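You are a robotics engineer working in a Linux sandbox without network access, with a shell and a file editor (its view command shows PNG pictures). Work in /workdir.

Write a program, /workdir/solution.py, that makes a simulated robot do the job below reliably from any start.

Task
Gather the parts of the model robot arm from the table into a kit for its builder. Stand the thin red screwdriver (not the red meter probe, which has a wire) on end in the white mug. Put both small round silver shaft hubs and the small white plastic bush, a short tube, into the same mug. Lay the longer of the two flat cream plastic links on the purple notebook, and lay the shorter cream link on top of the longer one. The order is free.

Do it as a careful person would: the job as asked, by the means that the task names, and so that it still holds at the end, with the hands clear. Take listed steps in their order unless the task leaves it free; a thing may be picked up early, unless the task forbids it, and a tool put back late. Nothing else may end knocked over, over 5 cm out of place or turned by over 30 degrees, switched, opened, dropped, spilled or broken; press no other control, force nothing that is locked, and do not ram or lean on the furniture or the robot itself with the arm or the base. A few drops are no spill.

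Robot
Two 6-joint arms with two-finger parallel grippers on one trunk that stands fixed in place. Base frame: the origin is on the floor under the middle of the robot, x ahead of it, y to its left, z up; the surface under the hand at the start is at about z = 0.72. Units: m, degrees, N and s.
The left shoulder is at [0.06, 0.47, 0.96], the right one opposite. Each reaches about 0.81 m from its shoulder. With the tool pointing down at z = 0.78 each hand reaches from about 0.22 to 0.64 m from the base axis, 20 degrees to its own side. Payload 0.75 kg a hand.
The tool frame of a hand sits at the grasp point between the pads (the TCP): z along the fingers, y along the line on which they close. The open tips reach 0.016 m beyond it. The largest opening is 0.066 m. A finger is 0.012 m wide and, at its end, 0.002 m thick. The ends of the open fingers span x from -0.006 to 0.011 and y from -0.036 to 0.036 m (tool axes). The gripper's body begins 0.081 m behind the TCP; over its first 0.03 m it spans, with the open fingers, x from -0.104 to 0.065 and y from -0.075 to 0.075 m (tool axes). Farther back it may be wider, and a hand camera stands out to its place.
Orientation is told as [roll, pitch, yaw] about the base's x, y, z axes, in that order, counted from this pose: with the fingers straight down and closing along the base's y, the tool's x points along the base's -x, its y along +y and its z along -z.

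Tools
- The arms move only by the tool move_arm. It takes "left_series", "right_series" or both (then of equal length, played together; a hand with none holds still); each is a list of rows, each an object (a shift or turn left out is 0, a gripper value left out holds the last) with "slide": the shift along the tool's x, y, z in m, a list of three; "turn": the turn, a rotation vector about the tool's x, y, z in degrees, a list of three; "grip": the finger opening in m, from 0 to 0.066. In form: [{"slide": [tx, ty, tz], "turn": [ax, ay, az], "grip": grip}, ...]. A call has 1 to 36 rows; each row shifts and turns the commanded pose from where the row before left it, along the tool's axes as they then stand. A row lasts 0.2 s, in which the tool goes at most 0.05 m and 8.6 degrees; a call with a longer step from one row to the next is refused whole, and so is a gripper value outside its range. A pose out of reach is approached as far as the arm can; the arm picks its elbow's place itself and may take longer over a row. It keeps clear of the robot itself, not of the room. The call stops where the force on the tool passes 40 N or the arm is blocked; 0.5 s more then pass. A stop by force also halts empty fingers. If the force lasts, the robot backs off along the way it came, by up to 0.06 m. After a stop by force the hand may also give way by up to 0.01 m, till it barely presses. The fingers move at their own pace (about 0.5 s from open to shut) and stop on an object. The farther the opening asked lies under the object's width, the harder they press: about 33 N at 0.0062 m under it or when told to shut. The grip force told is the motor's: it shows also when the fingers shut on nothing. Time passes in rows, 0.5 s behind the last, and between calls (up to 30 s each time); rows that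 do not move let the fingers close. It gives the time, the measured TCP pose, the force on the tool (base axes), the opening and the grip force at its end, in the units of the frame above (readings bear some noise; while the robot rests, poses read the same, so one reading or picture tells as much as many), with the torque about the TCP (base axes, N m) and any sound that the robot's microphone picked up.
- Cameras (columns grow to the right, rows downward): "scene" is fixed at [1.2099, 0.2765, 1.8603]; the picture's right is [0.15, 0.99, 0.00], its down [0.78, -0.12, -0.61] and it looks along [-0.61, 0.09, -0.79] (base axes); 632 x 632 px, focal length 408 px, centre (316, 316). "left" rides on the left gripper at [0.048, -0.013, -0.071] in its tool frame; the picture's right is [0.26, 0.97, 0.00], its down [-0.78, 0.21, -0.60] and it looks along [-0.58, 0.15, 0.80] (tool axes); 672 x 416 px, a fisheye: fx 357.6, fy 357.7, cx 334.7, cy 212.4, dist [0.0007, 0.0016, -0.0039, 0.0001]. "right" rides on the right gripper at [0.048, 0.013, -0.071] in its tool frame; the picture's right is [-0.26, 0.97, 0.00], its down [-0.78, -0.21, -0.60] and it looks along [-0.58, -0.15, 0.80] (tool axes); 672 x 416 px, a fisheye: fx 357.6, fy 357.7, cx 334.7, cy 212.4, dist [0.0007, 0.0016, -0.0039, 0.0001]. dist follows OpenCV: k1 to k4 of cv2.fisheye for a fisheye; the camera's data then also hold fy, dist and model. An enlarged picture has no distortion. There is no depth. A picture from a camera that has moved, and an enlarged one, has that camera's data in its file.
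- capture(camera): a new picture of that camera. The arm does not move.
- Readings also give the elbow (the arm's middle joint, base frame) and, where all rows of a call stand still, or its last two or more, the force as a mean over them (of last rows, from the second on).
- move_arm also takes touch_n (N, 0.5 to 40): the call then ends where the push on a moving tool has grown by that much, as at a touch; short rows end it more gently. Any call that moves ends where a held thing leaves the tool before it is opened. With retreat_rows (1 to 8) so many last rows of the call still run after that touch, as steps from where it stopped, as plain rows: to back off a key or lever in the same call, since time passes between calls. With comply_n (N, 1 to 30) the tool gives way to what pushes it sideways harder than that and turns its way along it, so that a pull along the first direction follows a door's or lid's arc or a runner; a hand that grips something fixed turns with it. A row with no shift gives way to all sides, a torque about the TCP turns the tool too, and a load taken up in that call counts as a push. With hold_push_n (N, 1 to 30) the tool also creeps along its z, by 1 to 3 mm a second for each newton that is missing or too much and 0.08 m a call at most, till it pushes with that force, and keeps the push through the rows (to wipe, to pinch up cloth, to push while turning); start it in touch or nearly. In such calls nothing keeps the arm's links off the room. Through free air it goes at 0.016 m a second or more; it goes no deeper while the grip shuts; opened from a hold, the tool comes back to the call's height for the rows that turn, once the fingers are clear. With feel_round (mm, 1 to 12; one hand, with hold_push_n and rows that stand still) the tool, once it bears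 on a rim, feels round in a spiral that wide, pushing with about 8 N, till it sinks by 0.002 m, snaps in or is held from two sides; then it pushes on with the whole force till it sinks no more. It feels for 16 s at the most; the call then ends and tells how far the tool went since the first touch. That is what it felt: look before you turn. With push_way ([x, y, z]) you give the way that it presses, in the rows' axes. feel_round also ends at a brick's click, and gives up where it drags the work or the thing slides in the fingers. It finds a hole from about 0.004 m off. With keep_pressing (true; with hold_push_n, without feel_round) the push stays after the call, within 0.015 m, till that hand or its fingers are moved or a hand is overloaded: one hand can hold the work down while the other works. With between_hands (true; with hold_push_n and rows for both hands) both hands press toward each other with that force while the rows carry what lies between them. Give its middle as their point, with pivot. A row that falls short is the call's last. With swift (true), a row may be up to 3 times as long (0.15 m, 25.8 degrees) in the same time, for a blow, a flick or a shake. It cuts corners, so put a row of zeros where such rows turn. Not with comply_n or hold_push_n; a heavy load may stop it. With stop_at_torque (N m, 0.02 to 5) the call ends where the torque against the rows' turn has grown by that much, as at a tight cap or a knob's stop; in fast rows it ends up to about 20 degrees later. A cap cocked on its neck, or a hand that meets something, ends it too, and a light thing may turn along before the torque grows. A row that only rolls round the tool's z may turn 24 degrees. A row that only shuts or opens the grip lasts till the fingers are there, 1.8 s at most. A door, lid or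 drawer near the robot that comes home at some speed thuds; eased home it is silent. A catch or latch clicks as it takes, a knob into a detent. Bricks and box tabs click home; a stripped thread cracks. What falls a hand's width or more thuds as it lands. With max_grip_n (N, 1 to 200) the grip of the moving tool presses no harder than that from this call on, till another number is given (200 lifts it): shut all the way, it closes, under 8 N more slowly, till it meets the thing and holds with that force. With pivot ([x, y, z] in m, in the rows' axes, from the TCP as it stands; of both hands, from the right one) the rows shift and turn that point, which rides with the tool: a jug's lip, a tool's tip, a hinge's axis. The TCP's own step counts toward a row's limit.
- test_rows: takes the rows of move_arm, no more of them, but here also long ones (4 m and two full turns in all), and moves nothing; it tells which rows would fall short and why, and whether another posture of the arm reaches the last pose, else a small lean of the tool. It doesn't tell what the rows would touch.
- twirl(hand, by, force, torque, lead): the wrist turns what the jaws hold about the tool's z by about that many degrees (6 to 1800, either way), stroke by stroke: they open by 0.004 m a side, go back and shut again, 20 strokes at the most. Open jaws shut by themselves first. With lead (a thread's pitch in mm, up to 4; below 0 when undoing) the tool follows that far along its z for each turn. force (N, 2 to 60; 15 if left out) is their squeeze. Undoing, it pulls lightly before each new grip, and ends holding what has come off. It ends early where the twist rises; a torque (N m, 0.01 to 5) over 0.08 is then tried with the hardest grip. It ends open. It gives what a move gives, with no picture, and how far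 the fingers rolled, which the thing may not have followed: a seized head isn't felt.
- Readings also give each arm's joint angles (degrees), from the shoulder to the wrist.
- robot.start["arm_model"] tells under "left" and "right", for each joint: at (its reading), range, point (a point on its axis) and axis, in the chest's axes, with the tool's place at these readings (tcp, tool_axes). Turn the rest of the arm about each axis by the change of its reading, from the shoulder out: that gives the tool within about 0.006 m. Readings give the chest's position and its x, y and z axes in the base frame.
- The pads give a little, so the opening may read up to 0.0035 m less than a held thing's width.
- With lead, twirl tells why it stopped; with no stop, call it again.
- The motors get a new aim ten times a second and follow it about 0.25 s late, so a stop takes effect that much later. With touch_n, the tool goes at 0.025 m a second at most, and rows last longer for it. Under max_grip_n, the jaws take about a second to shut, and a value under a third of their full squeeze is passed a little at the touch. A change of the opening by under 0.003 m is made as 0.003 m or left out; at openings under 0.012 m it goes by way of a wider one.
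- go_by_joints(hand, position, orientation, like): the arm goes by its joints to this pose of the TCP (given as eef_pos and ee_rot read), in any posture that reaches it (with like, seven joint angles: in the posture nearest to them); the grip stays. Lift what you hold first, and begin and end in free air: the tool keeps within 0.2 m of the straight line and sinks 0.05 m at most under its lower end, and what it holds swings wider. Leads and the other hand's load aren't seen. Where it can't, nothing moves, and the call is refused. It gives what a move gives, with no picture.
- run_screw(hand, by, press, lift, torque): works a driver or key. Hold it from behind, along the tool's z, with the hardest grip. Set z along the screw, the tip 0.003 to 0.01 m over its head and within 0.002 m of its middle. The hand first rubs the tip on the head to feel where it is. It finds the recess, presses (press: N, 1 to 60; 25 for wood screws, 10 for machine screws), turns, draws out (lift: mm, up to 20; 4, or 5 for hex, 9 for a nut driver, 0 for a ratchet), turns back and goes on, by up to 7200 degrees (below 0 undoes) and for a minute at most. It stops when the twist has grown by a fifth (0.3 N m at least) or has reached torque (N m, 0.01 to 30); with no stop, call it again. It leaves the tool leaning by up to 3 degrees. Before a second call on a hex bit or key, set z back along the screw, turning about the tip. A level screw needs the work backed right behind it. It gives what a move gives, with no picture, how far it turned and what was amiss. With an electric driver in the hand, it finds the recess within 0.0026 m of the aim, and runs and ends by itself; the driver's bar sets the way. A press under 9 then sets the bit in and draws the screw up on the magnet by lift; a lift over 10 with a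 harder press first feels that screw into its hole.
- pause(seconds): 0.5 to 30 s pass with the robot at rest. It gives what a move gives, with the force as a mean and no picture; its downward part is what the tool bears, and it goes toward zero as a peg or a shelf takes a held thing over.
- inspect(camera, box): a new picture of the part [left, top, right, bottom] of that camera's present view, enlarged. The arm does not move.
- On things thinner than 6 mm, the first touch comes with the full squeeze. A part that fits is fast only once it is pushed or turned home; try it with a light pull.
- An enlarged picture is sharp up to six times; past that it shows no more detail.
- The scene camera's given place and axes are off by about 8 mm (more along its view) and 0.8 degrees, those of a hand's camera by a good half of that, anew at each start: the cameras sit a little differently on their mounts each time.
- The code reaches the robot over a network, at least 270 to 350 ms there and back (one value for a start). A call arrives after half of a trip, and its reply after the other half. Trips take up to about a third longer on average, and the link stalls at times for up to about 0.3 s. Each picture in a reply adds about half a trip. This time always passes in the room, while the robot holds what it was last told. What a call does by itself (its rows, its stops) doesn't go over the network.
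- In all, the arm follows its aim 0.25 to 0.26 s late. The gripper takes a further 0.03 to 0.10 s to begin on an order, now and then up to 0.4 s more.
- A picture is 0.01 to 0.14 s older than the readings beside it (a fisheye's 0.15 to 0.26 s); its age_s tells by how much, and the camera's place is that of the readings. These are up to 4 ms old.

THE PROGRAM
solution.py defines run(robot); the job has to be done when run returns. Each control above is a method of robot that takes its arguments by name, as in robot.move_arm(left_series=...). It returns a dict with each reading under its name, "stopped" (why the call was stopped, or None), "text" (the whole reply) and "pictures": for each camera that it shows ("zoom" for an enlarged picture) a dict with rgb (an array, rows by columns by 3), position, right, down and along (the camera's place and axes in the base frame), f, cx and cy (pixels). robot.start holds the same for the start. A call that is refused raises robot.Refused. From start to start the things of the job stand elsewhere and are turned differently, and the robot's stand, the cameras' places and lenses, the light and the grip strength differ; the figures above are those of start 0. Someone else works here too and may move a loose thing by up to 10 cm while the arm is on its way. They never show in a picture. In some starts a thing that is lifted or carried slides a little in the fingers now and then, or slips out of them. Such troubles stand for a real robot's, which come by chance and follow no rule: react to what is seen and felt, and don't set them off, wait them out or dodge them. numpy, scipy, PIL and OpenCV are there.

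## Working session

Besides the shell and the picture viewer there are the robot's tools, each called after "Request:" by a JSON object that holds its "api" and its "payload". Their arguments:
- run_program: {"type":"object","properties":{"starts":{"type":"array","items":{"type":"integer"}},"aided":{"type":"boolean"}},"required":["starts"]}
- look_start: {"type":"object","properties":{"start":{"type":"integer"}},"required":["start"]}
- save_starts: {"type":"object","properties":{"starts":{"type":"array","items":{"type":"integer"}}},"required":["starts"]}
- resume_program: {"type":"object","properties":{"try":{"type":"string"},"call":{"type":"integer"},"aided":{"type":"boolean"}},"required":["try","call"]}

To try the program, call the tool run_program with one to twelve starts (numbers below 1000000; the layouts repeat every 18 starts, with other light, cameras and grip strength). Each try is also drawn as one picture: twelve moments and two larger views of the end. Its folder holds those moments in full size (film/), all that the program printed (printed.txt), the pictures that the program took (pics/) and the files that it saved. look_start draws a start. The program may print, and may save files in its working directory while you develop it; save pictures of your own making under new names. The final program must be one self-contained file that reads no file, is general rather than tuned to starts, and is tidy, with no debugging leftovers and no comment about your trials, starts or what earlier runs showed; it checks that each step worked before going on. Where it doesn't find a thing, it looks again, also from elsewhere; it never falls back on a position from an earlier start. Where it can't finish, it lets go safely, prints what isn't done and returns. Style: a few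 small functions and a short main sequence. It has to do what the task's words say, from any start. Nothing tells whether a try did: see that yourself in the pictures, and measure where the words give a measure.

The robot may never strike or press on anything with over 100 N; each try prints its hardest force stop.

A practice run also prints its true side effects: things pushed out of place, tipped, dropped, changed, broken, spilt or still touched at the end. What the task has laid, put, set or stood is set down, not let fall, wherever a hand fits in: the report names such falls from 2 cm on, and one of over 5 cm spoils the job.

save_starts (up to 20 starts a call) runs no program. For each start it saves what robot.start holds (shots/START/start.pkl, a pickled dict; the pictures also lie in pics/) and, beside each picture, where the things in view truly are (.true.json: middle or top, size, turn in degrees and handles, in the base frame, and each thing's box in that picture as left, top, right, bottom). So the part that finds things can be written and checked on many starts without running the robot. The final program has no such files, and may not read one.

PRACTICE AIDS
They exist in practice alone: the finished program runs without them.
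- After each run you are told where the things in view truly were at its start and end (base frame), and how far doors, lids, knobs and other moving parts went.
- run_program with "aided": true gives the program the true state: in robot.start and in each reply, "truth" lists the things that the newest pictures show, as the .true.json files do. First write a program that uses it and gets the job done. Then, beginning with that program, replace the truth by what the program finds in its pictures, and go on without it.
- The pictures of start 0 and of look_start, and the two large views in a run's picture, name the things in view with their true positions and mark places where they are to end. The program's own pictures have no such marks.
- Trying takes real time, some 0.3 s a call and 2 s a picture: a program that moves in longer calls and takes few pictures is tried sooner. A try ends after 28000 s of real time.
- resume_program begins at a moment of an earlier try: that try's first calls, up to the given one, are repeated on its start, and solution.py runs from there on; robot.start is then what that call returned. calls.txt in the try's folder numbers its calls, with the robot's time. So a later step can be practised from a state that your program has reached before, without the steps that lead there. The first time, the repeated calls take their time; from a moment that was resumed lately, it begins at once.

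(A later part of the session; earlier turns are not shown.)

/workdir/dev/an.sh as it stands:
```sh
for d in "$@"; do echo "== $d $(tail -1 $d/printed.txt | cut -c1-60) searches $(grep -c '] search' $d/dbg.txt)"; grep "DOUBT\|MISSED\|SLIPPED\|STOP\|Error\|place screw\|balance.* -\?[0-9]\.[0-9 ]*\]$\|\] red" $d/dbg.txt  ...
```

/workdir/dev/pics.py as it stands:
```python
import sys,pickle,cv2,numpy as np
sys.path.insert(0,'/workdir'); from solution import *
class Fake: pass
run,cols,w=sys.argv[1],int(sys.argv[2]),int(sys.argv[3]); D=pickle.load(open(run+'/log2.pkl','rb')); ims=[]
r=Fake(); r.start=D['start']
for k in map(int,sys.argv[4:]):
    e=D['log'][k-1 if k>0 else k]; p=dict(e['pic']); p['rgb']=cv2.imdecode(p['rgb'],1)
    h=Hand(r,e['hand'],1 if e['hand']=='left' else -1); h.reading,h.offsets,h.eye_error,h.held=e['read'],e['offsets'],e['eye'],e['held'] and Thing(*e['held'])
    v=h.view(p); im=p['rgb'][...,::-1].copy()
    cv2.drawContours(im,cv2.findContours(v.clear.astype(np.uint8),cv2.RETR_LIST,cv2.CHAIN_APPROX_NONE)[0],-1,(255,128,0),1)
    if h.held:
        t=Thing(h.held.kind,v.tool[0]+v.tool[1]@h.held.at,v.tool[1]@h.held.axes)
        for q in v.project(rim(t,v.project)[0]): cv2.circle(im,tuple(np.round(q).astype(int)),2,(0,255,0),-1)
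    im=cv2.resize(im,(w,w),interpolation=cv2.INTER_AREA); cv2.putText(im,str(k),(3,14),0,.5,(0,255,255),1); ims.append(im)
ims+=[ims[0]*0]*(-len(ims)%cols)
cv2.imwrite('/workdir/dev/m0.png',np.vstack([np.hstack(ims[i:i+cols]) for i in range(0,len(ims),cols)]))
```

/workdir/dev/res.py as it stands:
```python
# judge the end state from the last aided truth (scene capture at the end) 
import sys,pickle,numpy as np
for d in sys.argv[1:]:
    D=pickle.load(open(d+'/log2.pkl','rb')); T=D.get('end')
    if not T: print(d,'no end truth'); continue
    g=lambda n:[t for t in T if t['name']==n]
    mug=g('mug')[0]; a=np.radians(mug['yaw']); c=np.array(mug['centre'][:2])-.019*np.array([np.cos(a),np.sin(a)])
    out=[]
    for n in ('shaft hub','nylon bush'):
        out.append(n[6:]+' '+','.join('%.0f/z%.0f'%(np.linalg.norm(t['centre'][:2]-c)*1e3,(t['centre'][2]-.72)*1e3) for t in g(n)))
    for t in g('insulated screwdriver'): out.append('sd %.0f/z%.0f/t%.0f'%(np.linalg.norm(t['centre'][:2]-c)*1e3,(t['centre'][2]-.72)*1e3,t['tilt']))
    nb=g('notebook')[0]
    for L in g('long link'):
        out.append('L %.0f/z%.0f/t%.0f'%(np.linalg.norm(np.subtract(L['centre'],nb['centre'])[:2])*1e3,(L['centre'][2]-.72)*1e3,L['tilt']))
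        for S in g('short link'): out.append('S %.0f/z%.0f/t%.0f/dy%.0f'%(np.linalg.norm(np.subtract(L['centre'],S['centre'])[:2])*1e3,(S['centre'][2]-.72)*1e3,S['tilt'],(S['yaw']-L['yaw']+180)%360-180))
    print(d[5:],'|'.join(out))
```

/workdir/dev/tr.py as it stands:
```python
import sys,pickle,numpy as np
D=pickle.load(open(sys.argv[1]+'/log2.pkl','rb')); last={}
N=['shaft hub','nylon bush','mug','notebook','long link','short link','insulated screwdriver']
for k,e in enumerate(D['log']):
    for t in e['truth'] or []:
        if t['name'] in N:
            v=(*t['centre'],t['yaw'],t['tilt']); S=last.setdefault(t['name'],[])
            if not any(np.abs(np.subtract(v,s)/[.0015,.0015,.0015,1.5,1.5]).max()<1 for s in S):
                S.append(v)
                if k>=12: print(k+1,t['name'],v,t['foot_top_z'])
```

```bash
cd /workdir; python dev/res.py runs/016* ; for s in 55 65 83; do sh dev/an.sh runs/016_start$s | cut -c1-130 | grep -v "STOP .* None"; done
```

```text
016_start55 hub 2/z13,1/z25|bush 19/z18|sd 26/z78/t79|L 6/z24/t1|S 278/z8/t0/dy167
016_start56 hub 2/z13,21/z15|bush 20/z20|sd 26/z78/t76|L 1/z24/t2|S 34/z41/t2/dy-14
016_start61 hub 6/z13,23/z13|bush 19/z17|sd 10/z67/t121|L 2/z24/t1|S 37/z40/t1/dy-15
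016_start65 hub 6/z25,4/z13|bush 23/z20|sd 13/z68/t67|L 2/z24/t1|S 34/z40/t1/dy0
016_start78 hub 3/z25,3/z13|bush 18/z20|sd 26/z79/t90|L 35/z21/t0|S 35/z38/t0/dy-1
016_start79 hub 26/z15,4/z13|bush 20/z20|sd 171/z12/t90|L 4/z24/t1|S 39/z40/t1/dy-14
016_start80 hub 3/z13,18/z17|bush 21/z17|sd 26/z85/t82|L 4/z24/t2|S 40/z41/t2/dy1
016_start81 hub 8/z13,21/z17|bush 23/z20|sd 27/z79/t83|L 4/z24/t1|S 43/z41/t1/dy44
016_start82 hub 5/z13,26/z16|bush 16/z23|sd 25/z77/t76|L 4/z21/t0|S 37/z38/t0/dy0
016_start83 hub 23/z17,25/z13|bush 16/z20|sd 26/z79/t83|L 11/z24/t1|S 39/z40/t1/dy2
== runs/016_start55 Not done: links searches 4
[15] SLIPPED hub [ 0.451 -0.388  0.871]
[25] SLIPPED hub [ 0.404 -0.35   0.835]
[31] DOUBT mug
[45] SLIPPED long link [ 0.438 -0.024  0.823]
[50] STOP right stopped in row 11 (right hand): the held thing left the tool; the comm [ -71.4   58.5   -5.2 -323.6 -268.  2365.2]
[50] SLIPPED long link [ 0.44  -0.017  0.813]
[54] SLIPPED long link [0.441 0.005 0.815]
[58] STOP left stopped in row 3 (left hand): the held thing left the tool; the comman [  0.8   5.3 -22.6  23.4  16.   11.5] [52.2,
[58] SLIPPED long link [0.427 0.031 0.763]
[62] STOP left stopped in row 1 (left hand): the held thing left the tool; the comman [105.7  37.5 -37.4 -76.7 -50.1 935.9] [48.5,
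[62] SLIPPED long link [0.446 0.044 0.766]
[69] STOP right stopped in row 6 (right hand): the held thing left the tool; the comma [-31.7  17.1  -4.9  -1.9   2.6 109.6] [42.5
[69] SLIPPED long link [ 0.477 -0.074  0.813]
[74] DOUBT long link
[77] MISSED 0.010772884100589075 0.0593
[80] MISSED 0.005811284333255062 0.0593
[83] MISSED 0.005942497806331382 0.0593
[86] MISSED 0.006266296488570244 0.0593
[89] MISSED 0.00571052100454239 0.0593
[92] MISSED 0.00567707796700756 0.0593
[95] MISSED 0.005805340699108541 0.0593
[98] MISSED 0.010877183693159376 0.0593
[101] MISSED 0.008959510565393236 0.0593
[104] MISSED 0.007288666148340894 0.0593
[107] MISSED 0.005904231623006906 0.0593
[116] red 232
[119] MISSED 0.008013893237705627 0.0593
[122] MISSED 0.006261450962127824 0.0589
[125] MISSED 0.0070664759418832546 0.0593
[128] MISSED 0.006372155306732297 0.0593
[131] MISSED 0.006650392576852182 0.0593
[133] MISSED 0.006299529502793111 0.0597
[136] MISSED 0.006323899311597381 0.0593
[139] MISSED 0.006653907617913624 0.0593
[142] MISSED 0.0070925928263173565 0.0593
[145] MISSED 0.0061001632192685395 0.0593
[148] MISSED 0.005974820926573088 0.0593
[151] MISSED 0.00736593272167918 0.0589
[154] MISSED 0.008607104556310086 0.0589
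[157] MISSED 0.007724419605893429 0.0593
[160] MISSED 0.006517144425715382 0.0593
[163] MISSED 0.011025895779330108 0.0589
[166] MISSED 0.010221437545945289 0.0593
[169] DOUBT long link
[172] MISSED 0.004922483441737846 0.0593
[175] MISSED 0.004054157730584151 0.0593
[178] MISSED 0.008143977530835067 0.0593
[181] MISSED 0.007896399603749993 0.0593
[184] MISSED 0.0038306855350528357 0.0
== runs/016_start65 The kit is complete. searches 161
[21] SLIPPED hub [ 0.351 -0.415  0.814]
[23] STOP right stopped in row 4 (right hand): the force on the tool passed its limit  [ 14.    1.7  24.4   3.4 -54.6  -3.8] [9.2,
[26] STOP right stopped in row 2 (right hand): the force on the tool passed its limit  [  7.3   0.9  44.2  14.7 -69.8 -35.4] [8.7,
[26] MISSED 0.05923534112027251 0.0347
[28] STOP right stopped in row 33 (right hand): the force on the tool passed its limit [-7.5 -0.8 -5.5  1.3 23.7 -4.9] [10.1, 12.3
[28] STOP right stopped in row 4 (right hand): the force on the tool passed its limit  [ 10.1   1.9  19.2   5.5 -47.3  -2.4] [10.3
[203] SLIPPED long link [0.367 0.022 0.839]
[208] SLIPPED long link [0.364 0.007 0.816]
[213] SLIPPED long link [ 0.399 -0.048  0.817]
[220] SLIPPED long link [ 0.487 -0.109  0.765]
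[226] STOP right stopped in row 1 (right hand): the held thing left the tool; the comma [-110.2  177.7  -74.7  -13.9   27.1 1575.4
[226] SLIPPED short link [0.333 0.012 0.76 ]
[240] red 380
== runs/016_start83 Not done: second hub searches 84
[20] SLIPPED hub [ 0.34  -0.322  0.845]
[25] SLIPPED hub [ 0.346 -0.415  0.876]
[32] STOP right stopped in row 2 (right hand): the force on the tool passed its limit  [  4.6   3.1  40.5  15.6 -47.5   1.6] [36.5
[34] STOP right stopped in row 21 (right hand): the force on the tool passed its limit [  2.3   2.8  13.    5.4 -19.2  -3.7] [37.0
[34] STOP right stopped in row 9 (right hand): the force on the tool passed its limit  [  2.9   4.   12.3  14.  -24.    4.4] [37.0
[34] STOP right stopped in row 2 (right hand): the force on the tool passed its limit  [  2.7   9.5  36.5  26.4 -21.3   1.8] [36.9
[37] DOUBT hub
[41] SLIPPED hub [ 0.378 -0.448  0.862]
[128] DOUBT hub, on edge
[131] SLIPPED bush [ 0.431 -0.235  0.818]
[142] SLIPPED long link [ 0.489 -0.11   0.778]
[159] red 198
```

```bash
cd /workdir && awk -F'[][]' '$2>=21 && $2<=30' runs/016_start65/dbg.txt | grep -v "stage" | cut -c1-140 | head -40; echo; awk -F'[][]' '$2>=25 && $2<=42' runs/016_start83/dbg.txt | grep -v "stage" | cut -c1-140 | head -50
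```

```text
[21] confirm mug e0.86 s0.66 [1. 0.] [-3.  -0.4  0.4]
[21] FORCED hub
[21] STOP right None [ 0.4  0.3  0.3  0.8 -4.6  0.4] [10.5, 8.9, 0.0, 131.5, 0.2, 37.8, 11.8]
[21] SLIPPED hub [ 0.351 -0.415  0.814]
[21] plan hub [ 0.351 -0.415  0.72 ] 0 [39.0, inf, inf, inf] right None
[22] confirm mug e1.00 s1.00 [1. 0.] [-2.7  0.   2.2]
[23] confirm hub e1.00 s1.00 [1.   0.38] [ 3.6 -0.  14.6]
[23] plan hub [ 0.356 -0.416  0.72 ] 0 [41.4, inf] right None
[23] STOP right stopped in row 4 (right hand): the force on the tool passed its limit  [ 14.    1.7  24.4   3.4 -54.6  -3.8] [9.2, 17.5, 0.0
[23] plan hub [ 0.356 -0.416  0.72 ] 0 [41.4, inf, inf, inf] right None
[24] confirm mug e0.97 s1.00 [1. 0.] [-1.4 -3.   2.2]
[25] confirm hub e0.93 s1.00 [1.   0.34] [-0.3 -0.9 17.4]
[25] plan hub [ 0.358 -0.417  0.72 ] 0 [42.8, inf] right None
[26] confirm hub e0.93 s1.00 [1.   0.53] [ 6.4  1.6 17.6]
[26] STOP right stopped in row 2 (right hand): the force on the tool passed its limit  [  7.3   0.9  44.2  14.7 -69.8 -35.4] [8.7, 17.6, 0.0
[26] pick hub yaw 2 pitch 10 miss [ 8.1  0.6 59.2] [-2.6, 0.2, 9.7]
[26] MISSED 0.05923534112027251 0.0347
[26] plan hub [ 0.368 -0.416  0.724] 2 [38.2, inf, inf, inf] right None
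[27] confirm mug e0.96 s1.00 [1. 0.] [-2.3  1.4  2. ]
[28] confirm hub e0.89 s1.00 [1.   0.39] [-10.1   1.5  12.2]
[28] plan hub [ 0.36  -0.415  0.72 ] 0 [43.3, inf] right None
[28] STOP right stopped in row 33 (right hand): the force on the tool passed its limit [-7.5 -0.8 -5.5  1.3 23.7 -4.9] [10.1, 12.3, 0.0, 131
[28] STOP right stopped in row 4 (right hand): the force on the tool passed its limit  [ 10.1   1.9  19.2   5.5 -47.3  -2.4] [10.3, 12.8, 0.
[28] plan hub [ 0.36  -0.415  0.72 ] 0 [43.3, inf, inf, inf] right None
[29] confirm mug e0.92 s1.00 [1. 0.] [ 7.  -1.6  1.7]
[30] confirm hub e0.78 s1.00 [1.   0.12] [ 7.1 -0.6 23.7]
[30] search hub right [ 0.36 -0.42]

[25] confirm hub e1.00 s1.00 [1. 0.] [ 0.7 -0.2 -2. ]
[25] pick hub yaw 28 pitch 10 miss [-1.7 -0.9 -0.3] [-8.9, -6.9, 10.1]
[25] FORCED hub
[25] STOP right None [ -5.9   0.8 -10.2  -5.9  29.8  -3.5] [10.9, 0.6, 0.0, 127.3, 0.5, 52.7, -16.8]
[25] SLIPPED hub [ 0.346 -0.415  0.876]
[25] plan hub [ 0.346 -0.415  0.72 ] 0 [41.5, inf, inf, inf] right None
[26] confirm mug e0.99 s1.00 [1.   0.02] [-4.6 -0.7  2.3]
[27] confirm hub e0.81 s1.00 [1.  0.5] [ 5.4 -0.   9.4]
[27] search hub right [ 0.35 -0.42]
[28] search hub right [ 0.35 -0.42]
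[29] search hub right [ 0.35 -0.42]
[30] plan hub [ 0.318 -0.374  0.72 ] 0 [3.9, inf] right None
[31] confirm mug e1.00 s1.00 [1.   0.02] [-3.4 -0.   2. ]
[32] confirm hub e0.85 s1.00 [1.   0.02] [0.2 0.6 2.2]
[32] plan hub [ 0.318 -0.373  0.72 ] 0 [3.9] right None
[32] STOP right stopped in row 2 (right hand): the force on the tool passed its limit  [  4.6   3.1  40.5  15.6 -47.5   1.6] [36.5, 7.1, 0.0
[32] plan hub [ 0.318 -0.373  0.72 ] 0 [3.9, inf] right None
[33] confirm mug e0.99 s1.00 [1. 0.] [-4.9 -1.6  2.1]
[34] confirm hub e0.89 s1.00 [1.   0.02] [ 0.1  0.1 -1.7]
[34] plan hub [ 0.317 -0.373  0.72 ] 0 [3.9] right None
[34] STOP right stopped in row 21 (right hand): the force on the tool passed its limit [  2.3   2.8  13.    5.4 -19.2  -3.7] [37.0, 8.0, 0.0
[34] STOP right stopped in row 9 (right hand): the force on the tool passed its limit  [  2.9   4.   12.3  14.  -24.    4.4] [37.0, 7.9, 0.0
[34] STOP right stopped in row 2 (right hand): the force on the tool passed its limit  [  2.7   9.5  36.5  26.4 -21.3   1.8] [36.9, 8.2, 0.0
[34] plan hub [ 0.317 -0.373  0.72 ] 0 [3.9, inf] right None
[35] confirm mug e1.00 s1.00 [1.   0.03] [-3.8 -1.4  1.8]
[36] confirm hub e0.89 s1.00 [1. 0.] [ 0.9 -0.  -3.3]
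[36] plan hub [ 0.317 -0.373  0.72 ] 1 [3.9] right None
[37] confirm hub e0.63 s1.00 [1. 0.] [-1.8 -1.6  5.2]
[37] DOUBT hub
[37] plan hub [ 0.317 -0.373  0.72 ] 1 [3.9, inf] right None
[38] confirm mug e0.16 s1.00 [0.62 0.05] [ 3.9 -9.1  1.3]
[38] plan hub [ 0.317 -0.373  0.72 ] 1 [1.4, inf] right None
[39] confirm mug e0.99 s1.00 [1. 0.] [-3.6  0.7  1.9]
[40] confirm hub e1.00 s1.00 [1. 0.] [-0.3  0.1  1. ]
[40] plan hub [ 0.317 -0.373  0.72 ] -1 [1.4] right None
[41] confirm hub e0.67 s1.00 [0.78 0.09] [-2.5  1.5  4.3]
[41] pick hub yaw -64 pitch -20 miss [0.5 0.5 0.7] [-6.8, -2.6, 9.0]
[41] FORCED hub
[41] STOP right None [ -0.5  -0.5   2.8  10.4 -11.1  -4. ] [3.4, 5.5, 0.0, 123.8, 1.3, 48.8, 65.1]
[41] SLIPPED hub [ 0.378 -0.448  0.862]
[41] plan hub [ 0.378 -0.448  0.72 ] 0 [38.9, inf, inf, inf] right None
[42] confirm mug e1.00 s1.00 [1.   0.03] [-3.9 -0.   1.7]
```

```bash
cd /workdir && awk -F'[][]' '$2>=25 && $2<=36' runs/016_start55/dbg.txt | cut -c1-140 | head -50; python dev/tr.py runs/016_start55 | sed -n '1,22p';  python dev/pics.py runs/016_start55 4 400 29 30 31 32 76 77 171 172
```

```text
[25] confirm hub e0.96 s1.00 [1. 0.] [1.5 0.6 2.2]
[25]   stage 0.015 [-3.  -2.2 -2.2 -5.1 10.   2.1] [-11.1, -5.0, 6.5]
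[25] pick hub yaw 120 pitch 20 miss [-0.3 -0.6 -0.1] [-11.3, -5.0, 6.6]
[25] FORCED hub
[25] STOP right None [ -47.4   37.1  -51.8 -321.3 -151.8   -2.6] [30.4, 17.6, 0.0, 116.0, -27.2, 52.4, -70.2]
[25] SLIPPED hub [ 0.404 -0.35   0.835]
[25] plan hub [ 0.404 -0.35   0.72 ] 0 [2.8, inf] right None
[26] confirm mug e0.95 s1.00 [1. 0.] [-3.6 -2.6  2. ]
[27] confirm hub e0.37 s1.00 [0.   0.02] [  4.6 -10.    1.7]
[27] plan hub [ 0.379 -0.369  0.72 ] -1 [2.6, inf] right None
[28] confirm mug e0.97 s1.00 [1.   0.02] [-3.2 -3.4  1.4]
[29] confirm hub e1.00 s1.00 [1. 0.] [-1.3 -1.4 -1.3]
[29] plan hub [ 0.378 -0.37   0.72 ] 0 [2.6] right None
[30] confirm hub e1.00 s1.00 [1. 0.] [ 0.5 -0.3 -3.4]
[30]   stage 0.035 [ 0.6  0.7 -0.7  2.4  2.3 -3.6] [4.4, 2.5, 5.6]
[30]   stage 0.015 [-0.7  0.1 -0.8  0.1  5.6  1.2] [0.9, 1.6, 5.3]
[30] pick hub yaw 0 pitch -0 miss [-0.8 -1.6 -0.1] [0.2, -2.1, 6.7]
[31] confirm mug e0.31 s0.67 [0.44 0.  ] [-6.9 -6.6  4.2]
[31] DOUBT mug
[32] confirm mug e0.21 s0.75 [0.59 0.  ] [-3.   1.2  8. ]
[32] search mug right [ 0.45 -0.39]
[33] search mug right [ 0.45 -0.39]
[34] search mug right [ 0.45 -0.39]
[36] confirm mug e0.88 s0.66 [1. 0.] [-1.3  0.9  0.8]
[36]   stage 0.035 [ 0.6 -0.5  1.  -2.2  2.1  0.2] [3.9, 1.3, 5.7]
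[36]   stage 0.015 [  1.8   0.4  -0.1   0.2 -10.    1.3] [4.6, -0.6, 5.8]
[36] place hub yaw 60 pitch 0 miss [-0.3  1.1 -0.3] 0.0179
16 shaft hub (0.407, -0.356, 0.726, 8.0, 180) [0.72, 0.732]
21 shaft hub (0.446, -0.387, 0.854, -135.0, 10) [0.845, 0.862]
22 shaft hub (0.448, -0.391, 0.789, -135.0, 10) [0.78, 0.797]
23 shaft hub (0.449, -0.391, 0.733, -135.0, 0) [0.727, 0.739]
26 shaft hub (0.375, -0.369, 0.726, -135.0, 0) [0.72, 0.732]
30 mug (0.459, -0.39, 0.767, -179.0, 0) [0.72, 0.815]
30 shaft hub (0.476, -0.391, 0.733, -129.0, 0) [0.727, 0.739]
31 shaft hub (0.445, -0.392, 0.853, -134.0, 0) [0.847, 0.859]
32 shaft hub (0.44, -0.377, 0.987, -105.0, 12) [0.979, 0.996]
33 shaft hub (0.432, -0.374, 0.975, -104.0, 12) [0.966, 0.983]
34 shaft hub (0.437, -0.444, 0.971, -30.0, 1) [0.965, 0.977]
35 shaft hub (0.443, -0.299, 0.97, -55.0, 31) [0.958, 0.983]
36 shaft hub (0.479, -0.39, 0.85, -75.0, 1) [0.844, 0.856]
37 shaft hub (0.478, -0.388, 0.79, -75.0, 1) [0.784, 0.796]
38 shaft hub (0.477, -0.388, 0.745, -75.0, 0) [0.739, 0.751]
41 nylon bush (0.472, -0.394, 0.853, -120.0, 10) [0.84, 0.865]
42 nylon bush (0.48, -0.39, 0.79, -120.0, 10) [0.777, 0.803]
43 nylon bush (0.496, -0.394, 0.738, -101.0, 69) [0.724, 0.751]
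46 long link (0.428, 0.005, 0.742, 97.0, 1) [0.732, 0.751]
51 long link (0.451, 0.0, 0.742, 142.0, 1) [0.732, 0.752]
55 long link (0.444, 0.015, 0.739, 144.0, 12) [0.717, 0.761]
59 long link (0.457, 0.033, 0.737, 143.0, 9) [0.718, 0.756]
```

View /workdir/dev/m0.png

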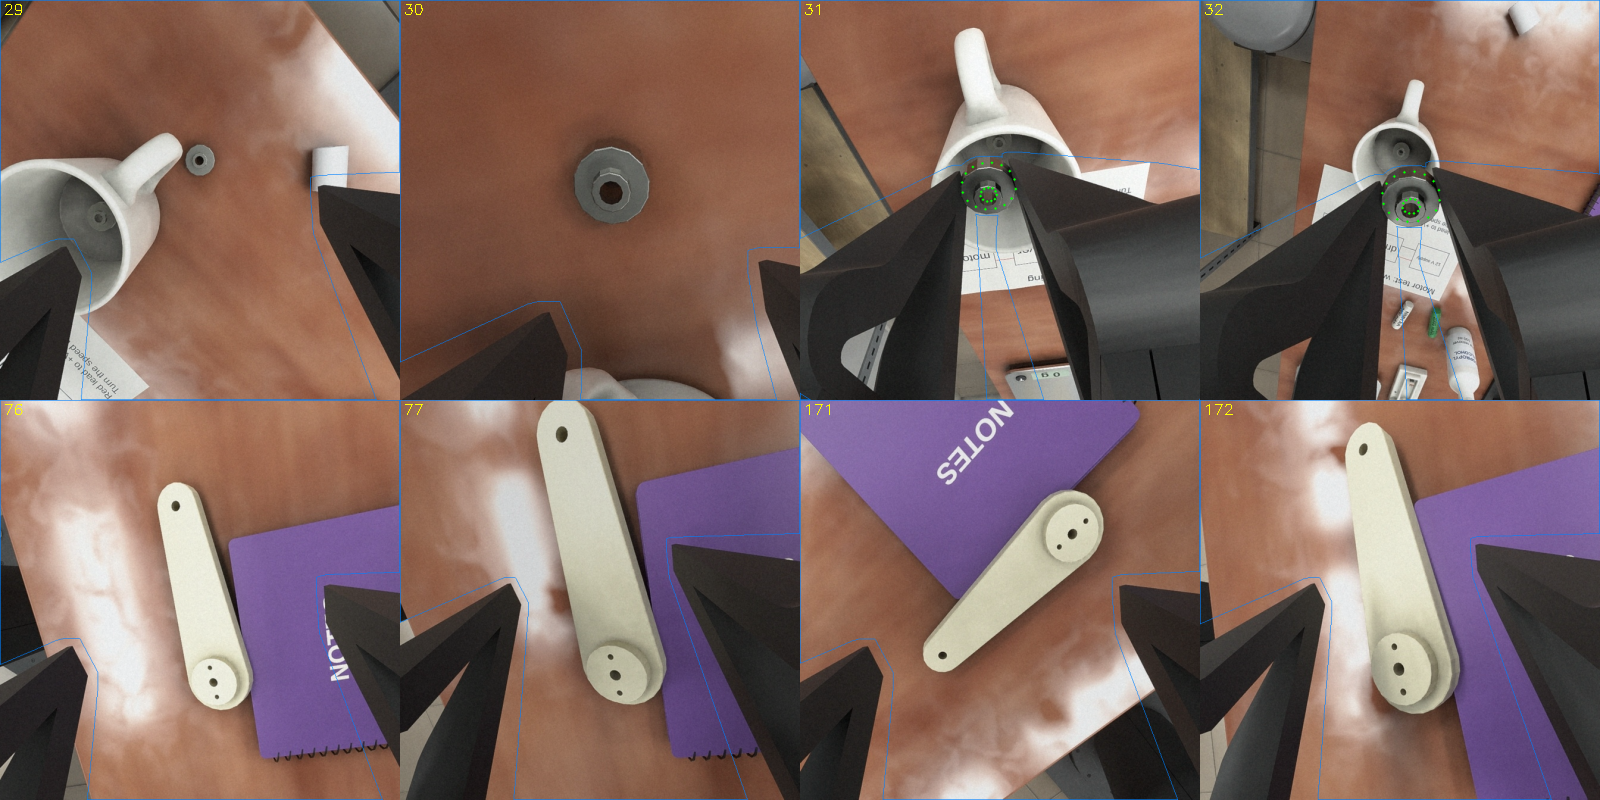

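```bash
cd /workdir; ls; ls dev; wc -l dev/p*.py; cat dev/build.sh; cat dev/p0_head.py dev/p1_shapes.py
```

```text
__pycache__
dev
pics
runs
shots
solution.py
start0
an.sh
build.sh
cal.pkl
core0.py
crop.py
debug.py
ev1.py
ev2.py
ev3.py
ev4.py
ev5.py
ev6.py
ev7.py
ev8.py
ev9.py
fh.py
fh2.py
fr.py
ft.py
ft2.py
gt.py
held.py
hz.py
jl.py
lib.py
m0.png
m1.png
m2.png
mlog.py
mont.py
o_00.png
o_01.png
o_02.png
o_03.png
o_04.png
o_05.png
o_06.png
o_07.png
o_08.png
o_09.png
o_10.png
o_11.png
o_12.png
o_13.png
o_14.png
old1
old2
old3
old4
ov.py
p0_head.py
p1_shapes.py
p2_vision.py
p3_hand.py
p4_plan.py
p5_job.py
pics.py
r1.pkl
r2.pkl
r3.pkl
r4.pkl
reg.py
regf.py
regs.py
res.py
sight.pkl
stk.py
sub.py
summ.py
t1.py
t2.py
t3.py
tail_collect.py
tail_drop.py
tail_slip.py
tile.py
tr.py
util.py
v.png
   30 dev/p0_head.py
   84 dev/p1_shapes.py
  203 dev/p2_vision.py
  260 dev/p3_hand.py
  133 dev/p4_plan.py
  378 dev/p5_job.py
   16 dev/pics.py
 1104 total
cd /workdir; cat dev/p[0-5]_*.py dev/debug.py > solution.py; python -m py_compile solution.py && python -c "import solution"; wc -l solution.py
"""Gathers the parts of a model robot arm into a kit, with two arms and their hand cameras."""
import itertools
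from collections import Counter, namedtuple

import cv2
import numpy as np
from scipy.optimize import least_squares
from scipy.spatial.transform import Rotation

TABLE = 0.72
UP = np.array([0.0, 0.0, 1.0])


def turn(yaw, pitch=0.0):
    (c, cp), (s, sp) = np.cos(np.radians([yaw, pitch])), np.sin(np.radians([yaw, pitch]))
    return np.array([[c * cp, -s, c * sp], [s * cp, c, s * sp], [-sp, 0, cp]])


def wrap(angle):
    return (angle + 180) % 360 - 180


def unit(v):
    return v / (np.linalg.norm(v, axis=-1, keepdims=True) + 1e-12)


def apart(a, b):
    """Level distance between points."""
    return np.linalg.norm(np.asarray(a)[..., :2] - np.asarray(b)[..., :2], axis=-1)


# ---- What the things look like: convex parts, in mm from the middle of each thing's foot ----

def disc(x, radius, *heights):
    angles = np.linspace(0, 2 * np.pi, 32, endpoint=False)
    return np.array([(x + radius * np.cos(a), radius * np.sin(a), z) for z in heights for a in angles]) / 1000


def rod(height, *sections):
    """A round bar along x, from (x, radius) pairs."""
    return np.vstack([disc(height, radius, x)[:, ::-1] for x, radius in sections])


def block(xs, ys, zs):
    return np.array(list(itertools.product(xs, ys, zs))) / 1000


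def link_parts(length, flipped=False):
    boss, end = 22 - length / 2, length / 2 - 13
    if flipped:
        return [(np.vstack([disc(boss, 22, 7, 17), disc(end, 13, 0, 10)]), 'pale'), (disc(boss, 2.8, 17), 'hole'), (disc(end, 2.8, 10), 'hole')]
    return [(np.vstack([disc(boss, 22, 0, 10), disc(end, 13, 0, 10)]), 'pale'),
            (disc(boss, 16, 17), None), (disc(boss, 2.8, 17), 'hole'), (disc(end, 2.8, 10), 'hole')]


def tipped(angle, *parts):
    """The parts of a thing that has fallen over by this angle."""
    body = parts[0][0] @ turn(0, angle).T
    return [(points @ turn(0, angle).T - [body[:, 0].mean(), 0, body[:, 2].min()], colour) for points, colour in parts]


Shape = namedtuple('Shape', 'parts level grain yaws corner')
SHAPES = {
    'hub': Shape([(disc(0, 9.7, 7), 'pale'), (disc(0, 2.8, 12), 'hole')], 0.007, 0.001, [0], 0.01),
    'bush': Shape([(rod(10, (-13.1, 10.1), (-12.6, 10.6), (12.6, 10.6), (13.1, 10.1)), 'pale')], 0.010, 0.001, range(0, 180, 12), 0),
    'mug': Shape([(np.vstack([disc(0, 39.7, 94), disc(0, 38, 3)]), 'pale'), (disc(0, 36.2, 94), 'hole')], 0.094, 0.0015, [0], 0.04),
    'notebook': Shape([(block((-75, 75), (-105, 105), (4, 15)), 'purple')], 0.013, 0.003, range(0, 180, 5), 0),
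    'long link': Shape(link_parts(145), 0.010, 0.002, range(0, 360, 5), 0.02),
    'short link': Shape(link_parts(110), 0.010, 0.002, range(0, 360, 5), 0.02),
    'screwdriver': Shape([(rod(6, (-72.5, 4.3), (-68, 6.2), (-5, 6.2), (2, 3)), 'red'),
                          (rod(6, (2, 1.9), (64.5, 1.9)), 'yellow')], 0.006, 0.0015, range(0, 360, 4), 0),
    'hub, on edge': Shape(tipped(90, (disc(0, 9.2, 0, 8), 'pale'), (disc(0, 4, 8, 12), None)), 0.010, 0.001, range(0, 360, 15), 0),
    'hub, aslant': Shape(tipped(140, (disc(0, 9.5, 0, 8), 'pale'), (disc(0, 2.8, 0), 'hole')), 0.010, 0.001, range(0, 360, 20), 0.01),
    'long link, flipped': Shape(link_parts(145, True), 0.014, 0.002, range(0, 360, 5), 0.02),
    'short link, flipped': Shape(link_parts(110, True), 0.014, 0.002, range(0, 360, 5), 0.02),
    'bush, on end': Shape([(disc(0, 10.5, 26), 'pale'), (disc(0, 8, 26), 'hole')], 0.026, 0.001, [0], 0.01),
}
SMALL, LINKS = ('hub', 'bush'), ('long link', 'short link')
SIZES = {kind: abs(np.vstack([points for points, _ in shape.parts])).max(0) for kind, shape in SHAPES.items()}


class Thing(namedtuple('Thing', 'kind at axes score', defaults=[0.0])):
    @property
    def name(self):
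        return self.kind.split(',')[0]

    @property
    def fallen(self):
        return self.kind != self.name

    @property
    def yaw(self):
        return np.degrees(np.arctan2(self.axes[1, 0], self.axes[0, 0]))

    @property
    def pitch(self):
        return -np.degrees(np.arcsin(self.axes[2, 0]))

    def place(self, points):
        return self.at + np.asarray(points) @ self.axes.T

    def parts(self):
        return [(self.place(points), colour) for points, colour in SHAPES[self.kind].parts]

    def distance(self, points):
        """How far points are from the upright block, with round corners, that the thing fills."""
        corner, local = SHAPES[self.kind].corner, (points - self.at) @ turn(self.yaw)
        beside = abs(local[..., :2]) - SIZES[self.kind][:2] + corner
        beside = np.linalg.norm(np.maximum(beside, 0), axis=-1) + np.minimum(beside.max(-1), 0) - corner
        return np.maximum(beside, local[..., 2] - SIZES[self.kind][2])

    def covers(self, point, margin=0.0):
        return self.distance(np.r_[point[:2], self.at[2] - 1]) < margin
```

```bash
cd /workdir; cat dev/p2_vision.py
```

```text
# ---- Finding things in a picture ----

LYING = np.array([0.01, 0.01, 0.01, 0.02, 0.02, 0.2])
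LEANING = np.array([0.01, 0.01, 0.01, 0.02, 0.07, 0.2])
GRIPPED = np.array([0.01, 0.002, 0.001, 0.02, 0.02, 0.04])


class View:
    """An enlarged picture with the camera's true place and the part that the hand hides."""

    def __init__(self, picture, origin, axes, in_the_way):
        self.rgb = picture['rgb'].astype(np.float32)
        self.f, self.centre = picture['f'], np.array([picture['cx'], picture['cy']])
        self.origin, self.axes = origin, axes
        self.clear = np.ones(self.rgb.shape[:2], np.float32)
        self.hide(in_the_way, int(self.f / 50))

    def hide(self, parts, margin):
        hidden = np.zeros(self.clear.shape, np.uint8)
        for points in parts:
            cv2.fillConvexPoly(hidden, cv2.convexHull(self.project(points).astype(np.int32)), 1)
        self.clear *= 1 - cv2.dilate(hidden, np.ones((3, 3)), iterations=margin)

    def project(self, points):
        v = (points - self.origin) @ self.axes
        return self.f * v[..., :2] / np.maximum(v[..., 2:], 0.005) + self.centre

    def ray(self, pixel):
        return self.axes @ np.r_[(pixel - self.centre) / self.f, 1]

    def sample(self, pixels, blur):
        """Brightness, redness and blueness (logarithmic) at a grid of pixels, and which of them are in view."""
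        pixels = pixels.astype(np.float32)
        smooth = cv2.GaussianBlur(self.rgb, (0, 0), max(blur, 0.6))
        r, g, b = cv2.split(np.log(cv2.remap(smooth, pixels, None, cv2.INTER_LINEAR, borderMode=cv2.BORDER_REPLICATE) + 8))
        return np.dstack([g / 2, r - g, b - g]), cv2.remap(self.clear, pixels, None, cv2.INTER_LINEAR) > 0.99

    def plan(self, middle, radius, grain):
        """The level square round a point as if seen from straight above."""
        steps = np.arange(-radius, radius, grain)
        grid = middle + np.dstack([*np.meshgrid(steps, steps), np.zeros((len(steps),) * 2)])
        return (grid, *self.sample(self.project(grid), 0.5 * grain * self.f / np.linalg.norm(middle - self.origin)))


def has_colour(tones, colour):
    red, blue = tones[..., 1], tones[..., 2]
    return {'pale': (red < 0.2) & (abs(blue) < 0.4), 'purple': (red > 0.05) & (blue > 0.28), 'red': (red > 0.5) & (red + blue > 0.48),
            'yellow': (red < 0.33) & (blue + red / 2 < -0.25), 'wood': (red > 0.2) & (red < 0.7) & (abs(blue + 0.2) < 0.22)}[colour]


def outline(points, project, count):
    """Evenly spaced points on the rim of a convex part as it is projected, and the rim's direction there."""
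    flat = project(points)
    hull = cv2.convexHull(flat.astype(np.float32), returnPoints=False)[:, 0]
    hull = np.r_[hull, hull[0]]
    run = np.r_[0, np.cumsum(apart(flat[hull[1:]], flat[hull[:-1]]))]
    at = lambda s: np.stack([np.interp(s * run[-1] / count, run, c) for c in points[hull].T], axis=1)
    spots = np.arange(count) + 0.5
    return at(spots), unit(at(spots + 0.3) - at(spots - 0.3))


def rim(thing, project):
    """The outlines of all parts, with more points on the longer ones, and which points are of a hole."""
    lines = []
    for (own, _), (points, colour) in zip(SHAPES[thing.kind].parts, thing.parts()):
        count = int(10 + 350 * np.ptp(own, axis=0).max())
        lines.append((*outline(points, project, count), [colour == 'hole'] * count))
    return [np.concatenate(column) for column in zip(*lines)]


def candidates(view, kind, middle, radius):
    """Places and turns at which the edges and colours of a level thing match best."""
    shape = SHAPES[kind]
    half = int(np.hypot(*SIZES[kind][:2]) / shape.grain) + 3
    grid, tones, seen = view.plan(middle + shape.level * UP, radius + half * shape.grain, shape.grain)
    slope = (cv2.Sobel(tones, -1, 1, 0) + 1j * cv2.Sobel(tones, -1, 0, 1)) / 8
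    edges = seen * (slope ** 2).sum(2) / ((abs(slope) ** 2).sum(2) + 0.03 ** 2)
    colours = {c: seen * (has_colour(tones, c) - 0.5) for _, c in shape.parts if c not in (None, 'hole')}
    if not all((layer > 0).any() for layer in colours.values()):
        return []
    layers = np.dstack([edges.real, edges.imag, *colours.values()]).astype(np.float32)
    cell = lambda points: np.round((points - middle)[:, :2] / shape.grain).astype(np.int32) + half
    scores = []
    for yaw in shape.yaws:
        thing = Thing(kind, middle, turn(yaw))
        mask = np.zeros((2 * half + 1, 2 * half + 1, layers.shape[2]), np.float32)
        points, along, _ = rim(thing, lambda p: p[:, :2])
        double = (along[:, 0] + 1j * along[:, 1]) ** 2 / -len(points)
        np.add.at(mask[..., :2], tuple(cell(points).T[::-1]), np.c_[double.real, double.imag])
        for points, colour in thing.parts():
            if colour in colours:
                inside = cv2.fillConvexPoly(np.zeros(mask.shape[:2]), cv2.convexHull(cell(points)), 1)
                around = cv2.dilate(inside, np.ones((7, 7))) - inside
                mask[..., 2 + list(colours).index(colour)] = (inside / inside.sum() - 0.5 * around / around.sum()) / len(colours)
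        scores.append(cv2.matchTemplate(layers, mask, cv2.TM_CCORR))
    best, turns = np.max(scores, axis=0), np.argmax(scores, axis=0)
    peaks = np.argwhere((best == cv2.dilate(best, np.ones((half, half)))) & (best > 0.55))
    peaks = sorted(map(tuple, peaks), key=lambda peak: -best[peak])[:5]
    return [Thing(kind, grid[i + half, j + half] - shape.level * UP, turn(shape.yaws[turns[i, j]]), best[i, j]) for i, j in peaks]


def edge_search(view, thing, reach):
    """For each point of the thing's outline, the nearest strong edge across it, up to reach (m) away."""
    points, along, hole = rim(thing, view.project)
    pixels = view.project(points)
    across = unit(view.project(points + 0.001 * along) - pixels)[:, ::-1] * [1, -1]
    span = max(reach * view.f / np.linalg.norm(points.mean(0) - view.origin), 3)
    steps = np.linspace(-span, span, 25)
    tones, seen = view.sample(pixels[:, None] + steps[:, None] * across[:, None], span / 12)
    outward = tones[:, 4:] - tones[:, :-4]
    contrast = np.where(hole[:, None], outward[..., 0], np.linalg.norm(outward, axis=2))
    best = (contrast * (1 - 0.5 * (steps[2:-2] / span) ** 2)).argmax(1)
    found = (contrast.max(1) > 0.025) & (best > 0) & (best < 20)
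    return points, across, pixels + steps[best + 2, None] * across, found, seen.all(1)


def refine(view, thing, slack=None):
    """Shifts and turns the thing till its outline lies on the picture's edges; slack is how far it may (m, rad)."""
    if slack is None:
        slack = LEANING if thing.name in LINKS else LYING
    pivot, change = SHAPES[thing.kind].level * UP, np.zeros(6)
    scale = np.linalg.norm(thing.place(pivot) - view.origin) / view.f
    fitted = thing

    def moved(x):
        shift, spin = np.split(x * slack, 2)
        axes = thing.axes @ Rotation.from_rotvec(spin).as_matrix()
        return thing._replace(at=thing.at + thing.axes @ (pivot + shift) - axes @ pivot, axes=axes)

    for reach in SHAPES[thing.kind].grain * np.array([3, 2, 1.2, 0.8]):
        points, across, edge, found, seen = edge_search(view, fitted, reach)
        local, use = (points - fitted.at) @ fitted.axes, found & seen
        gaps = lambda x: ((view.project(moved(x).place(local)) - edge) * across).sum(1) * scale
        change = least_squares(lambda x: np.r_[gaps(x)[use] / (reach / 4), x], change, loss='soft_l1', max_nfev=6).x
        fitted = moved(change)
    on_edge = use & (abs(gaps(change)) < max(0.45 * reach, 1.2 * scale))
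    return fitted, on_edge.sum() / max(seen.sum(), 1), seen.mean()


def colour_match(view, thing):
    """The least share of a part that has its colour, and the greatest share of a part's surroundings that looks the same."""
    inside, around = [1.0], [0.0]
    for points, colour in thing.parts():
        if colour not in (None, 'hole'):
            edge, along = outline(points, view.project, 32)
            within = [edge + k * (edge.mean(0) - edge) for k in (0.2, 0.35, 0.5)]
            beyond = [edge + k * unit(np.cross(along, edge - view.origin)) for k in (0.002, 0.004)]
            tones, seen = view.sample(view.project(np.array(within + beyond)), 0.6)
            match = has_colour(tones, colour)
            match[3:] &= abs(tones[3:, :, 0] - np.median(tones[:3, :, 0])) < 0.14
            for rows, shares in ((slice(3), inside), (slice(3, 5), around)):
                shares += [match[rows][seen[rows]].mean()] if seen[rows].any() else []
    return min(inside), max(around)


def recognise(view, kinds, middle, radius):
    """The things of these kinds within radius of middle, best first; of two at one place only the better stays."""
    fits, things = [], []
    for kind in kinds:
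        highest = TABLE + (0.015 if kind.startswith('long link') else 0.035)
        for guess in candidates(view, kind, np.r_[middle[:2], min(middle[2], highest)], radius):
            thing, edges, seen = refine(view, guess)
            inside, around = colour_match(view, thing)
            ideal, fewest_edges, distrust = (0.9, 0.7, 0.8) if thing.fallen else (1.4, 0.55, 0.5)
            score = (edges + min(guess.score / max(seen, 0.5) / ideal, 1)) / 2 * inside * (1 - distrust * around)
            likely = TABLE - 0.04 < thing.at[2] < highest + 0.013
            if seen > {'notebook': 0.45, 'mug': 0.6, 'screwdriver': 0.6}.get(kind, 0.78) and edges > fewest_edges and score > 0.68 and likely:
                fits.append(thing._replace(score=score * min(seen + 0.2, 0.8 if thing.fallen else 1)))
    for thing in sorted(fits, key=lambda t: -t.score):
        rivals = [t for t in things if (t.kind == 'notebook') == (thing.kind == 'notebook')]
        if not any(t.covers(thing.at) or thing.covers(t.at) for t in rivals):
            things.append(thing)
    return things


def confirm(view, thing):
    """The thing as it is seen where it is expected; itself where the picture tells nothing; None if it has gone."""
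    fits = [refine(view, guess) for guess in [thing] + candidates(view, thing.kind, thing.at, 0.02)[:1]]
    if max(edges for _, edges, _ in fits) < 0.8:
        fits += [refine(view, thing._replace(at=thing.at + 0.01 * turn(yaw)[:, 0])) for yaw in range(0, 360, 60)]
    fit, edges, seen = max(fits, key=lambda f: f[1] - 5 * apart(f[0].at, thing.at))
    DBG('confirm', thing.kind, 'e%.2f s%.2f' % (edges, seen), np.round(colour_match(view, fit), 2), np.round((fit.at - thing.at) * 1e3, 1))
    colour = colour_match(view, fit)[0]
    if (edges > 0.65 and seen > 0.4 and colour > 0.75 or edges > 0.8 and seen > 0.12 and colour > 0.5) and abs(fit.at[2] - thing.at[2]) < 0.018:
        return fit._replace(score=edges)
    inside, around = colour_match(view, thing)
    return thing if inside > 0.85 and (around < 0.2 if thing.kind == 'notebook' else seen < 0.5) else None


def find_held(view, held):
    """Where a thing lies in the fingers, as it may have slid or swivelled between the pads."""
    at, axes = view.tool
    best = 0.6, held
    for swivel, slide in itertools.product((0, -8, 8, -16, 16, -25, 25), (0, -0.007, 0.007, -0.014, 0.014, -0.021, 0.021)):
        spin, unlikely = turn(0, swivel), abs(swivel) / 150 + abs(slide) * 2
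        if best[0] < min(1 - unlikely, 0.85):
            guess = Thing(held.kind, at + axes @ (PAD + spin @ (held.place([slide, 0, 0]) - PAD)), axes @ spin @ held.axes)
            fit, edges, seen = refine(view, guess, GRIPPED)
            if edges - unlikely > best[0] and seen > 0.2:
                best = edges - unlikely, in_hand(fit, at, axes)
    DBG('held', held.kind, 'e%.2f' % best[0], np.round((best[1].at - held.at) @ held.axes * 1e3, 1), np.round(Rotation.from_matrix(held.axes.T @ best[1].axes).as_rotvec(degrees=True), 1))
    return best[1]
```

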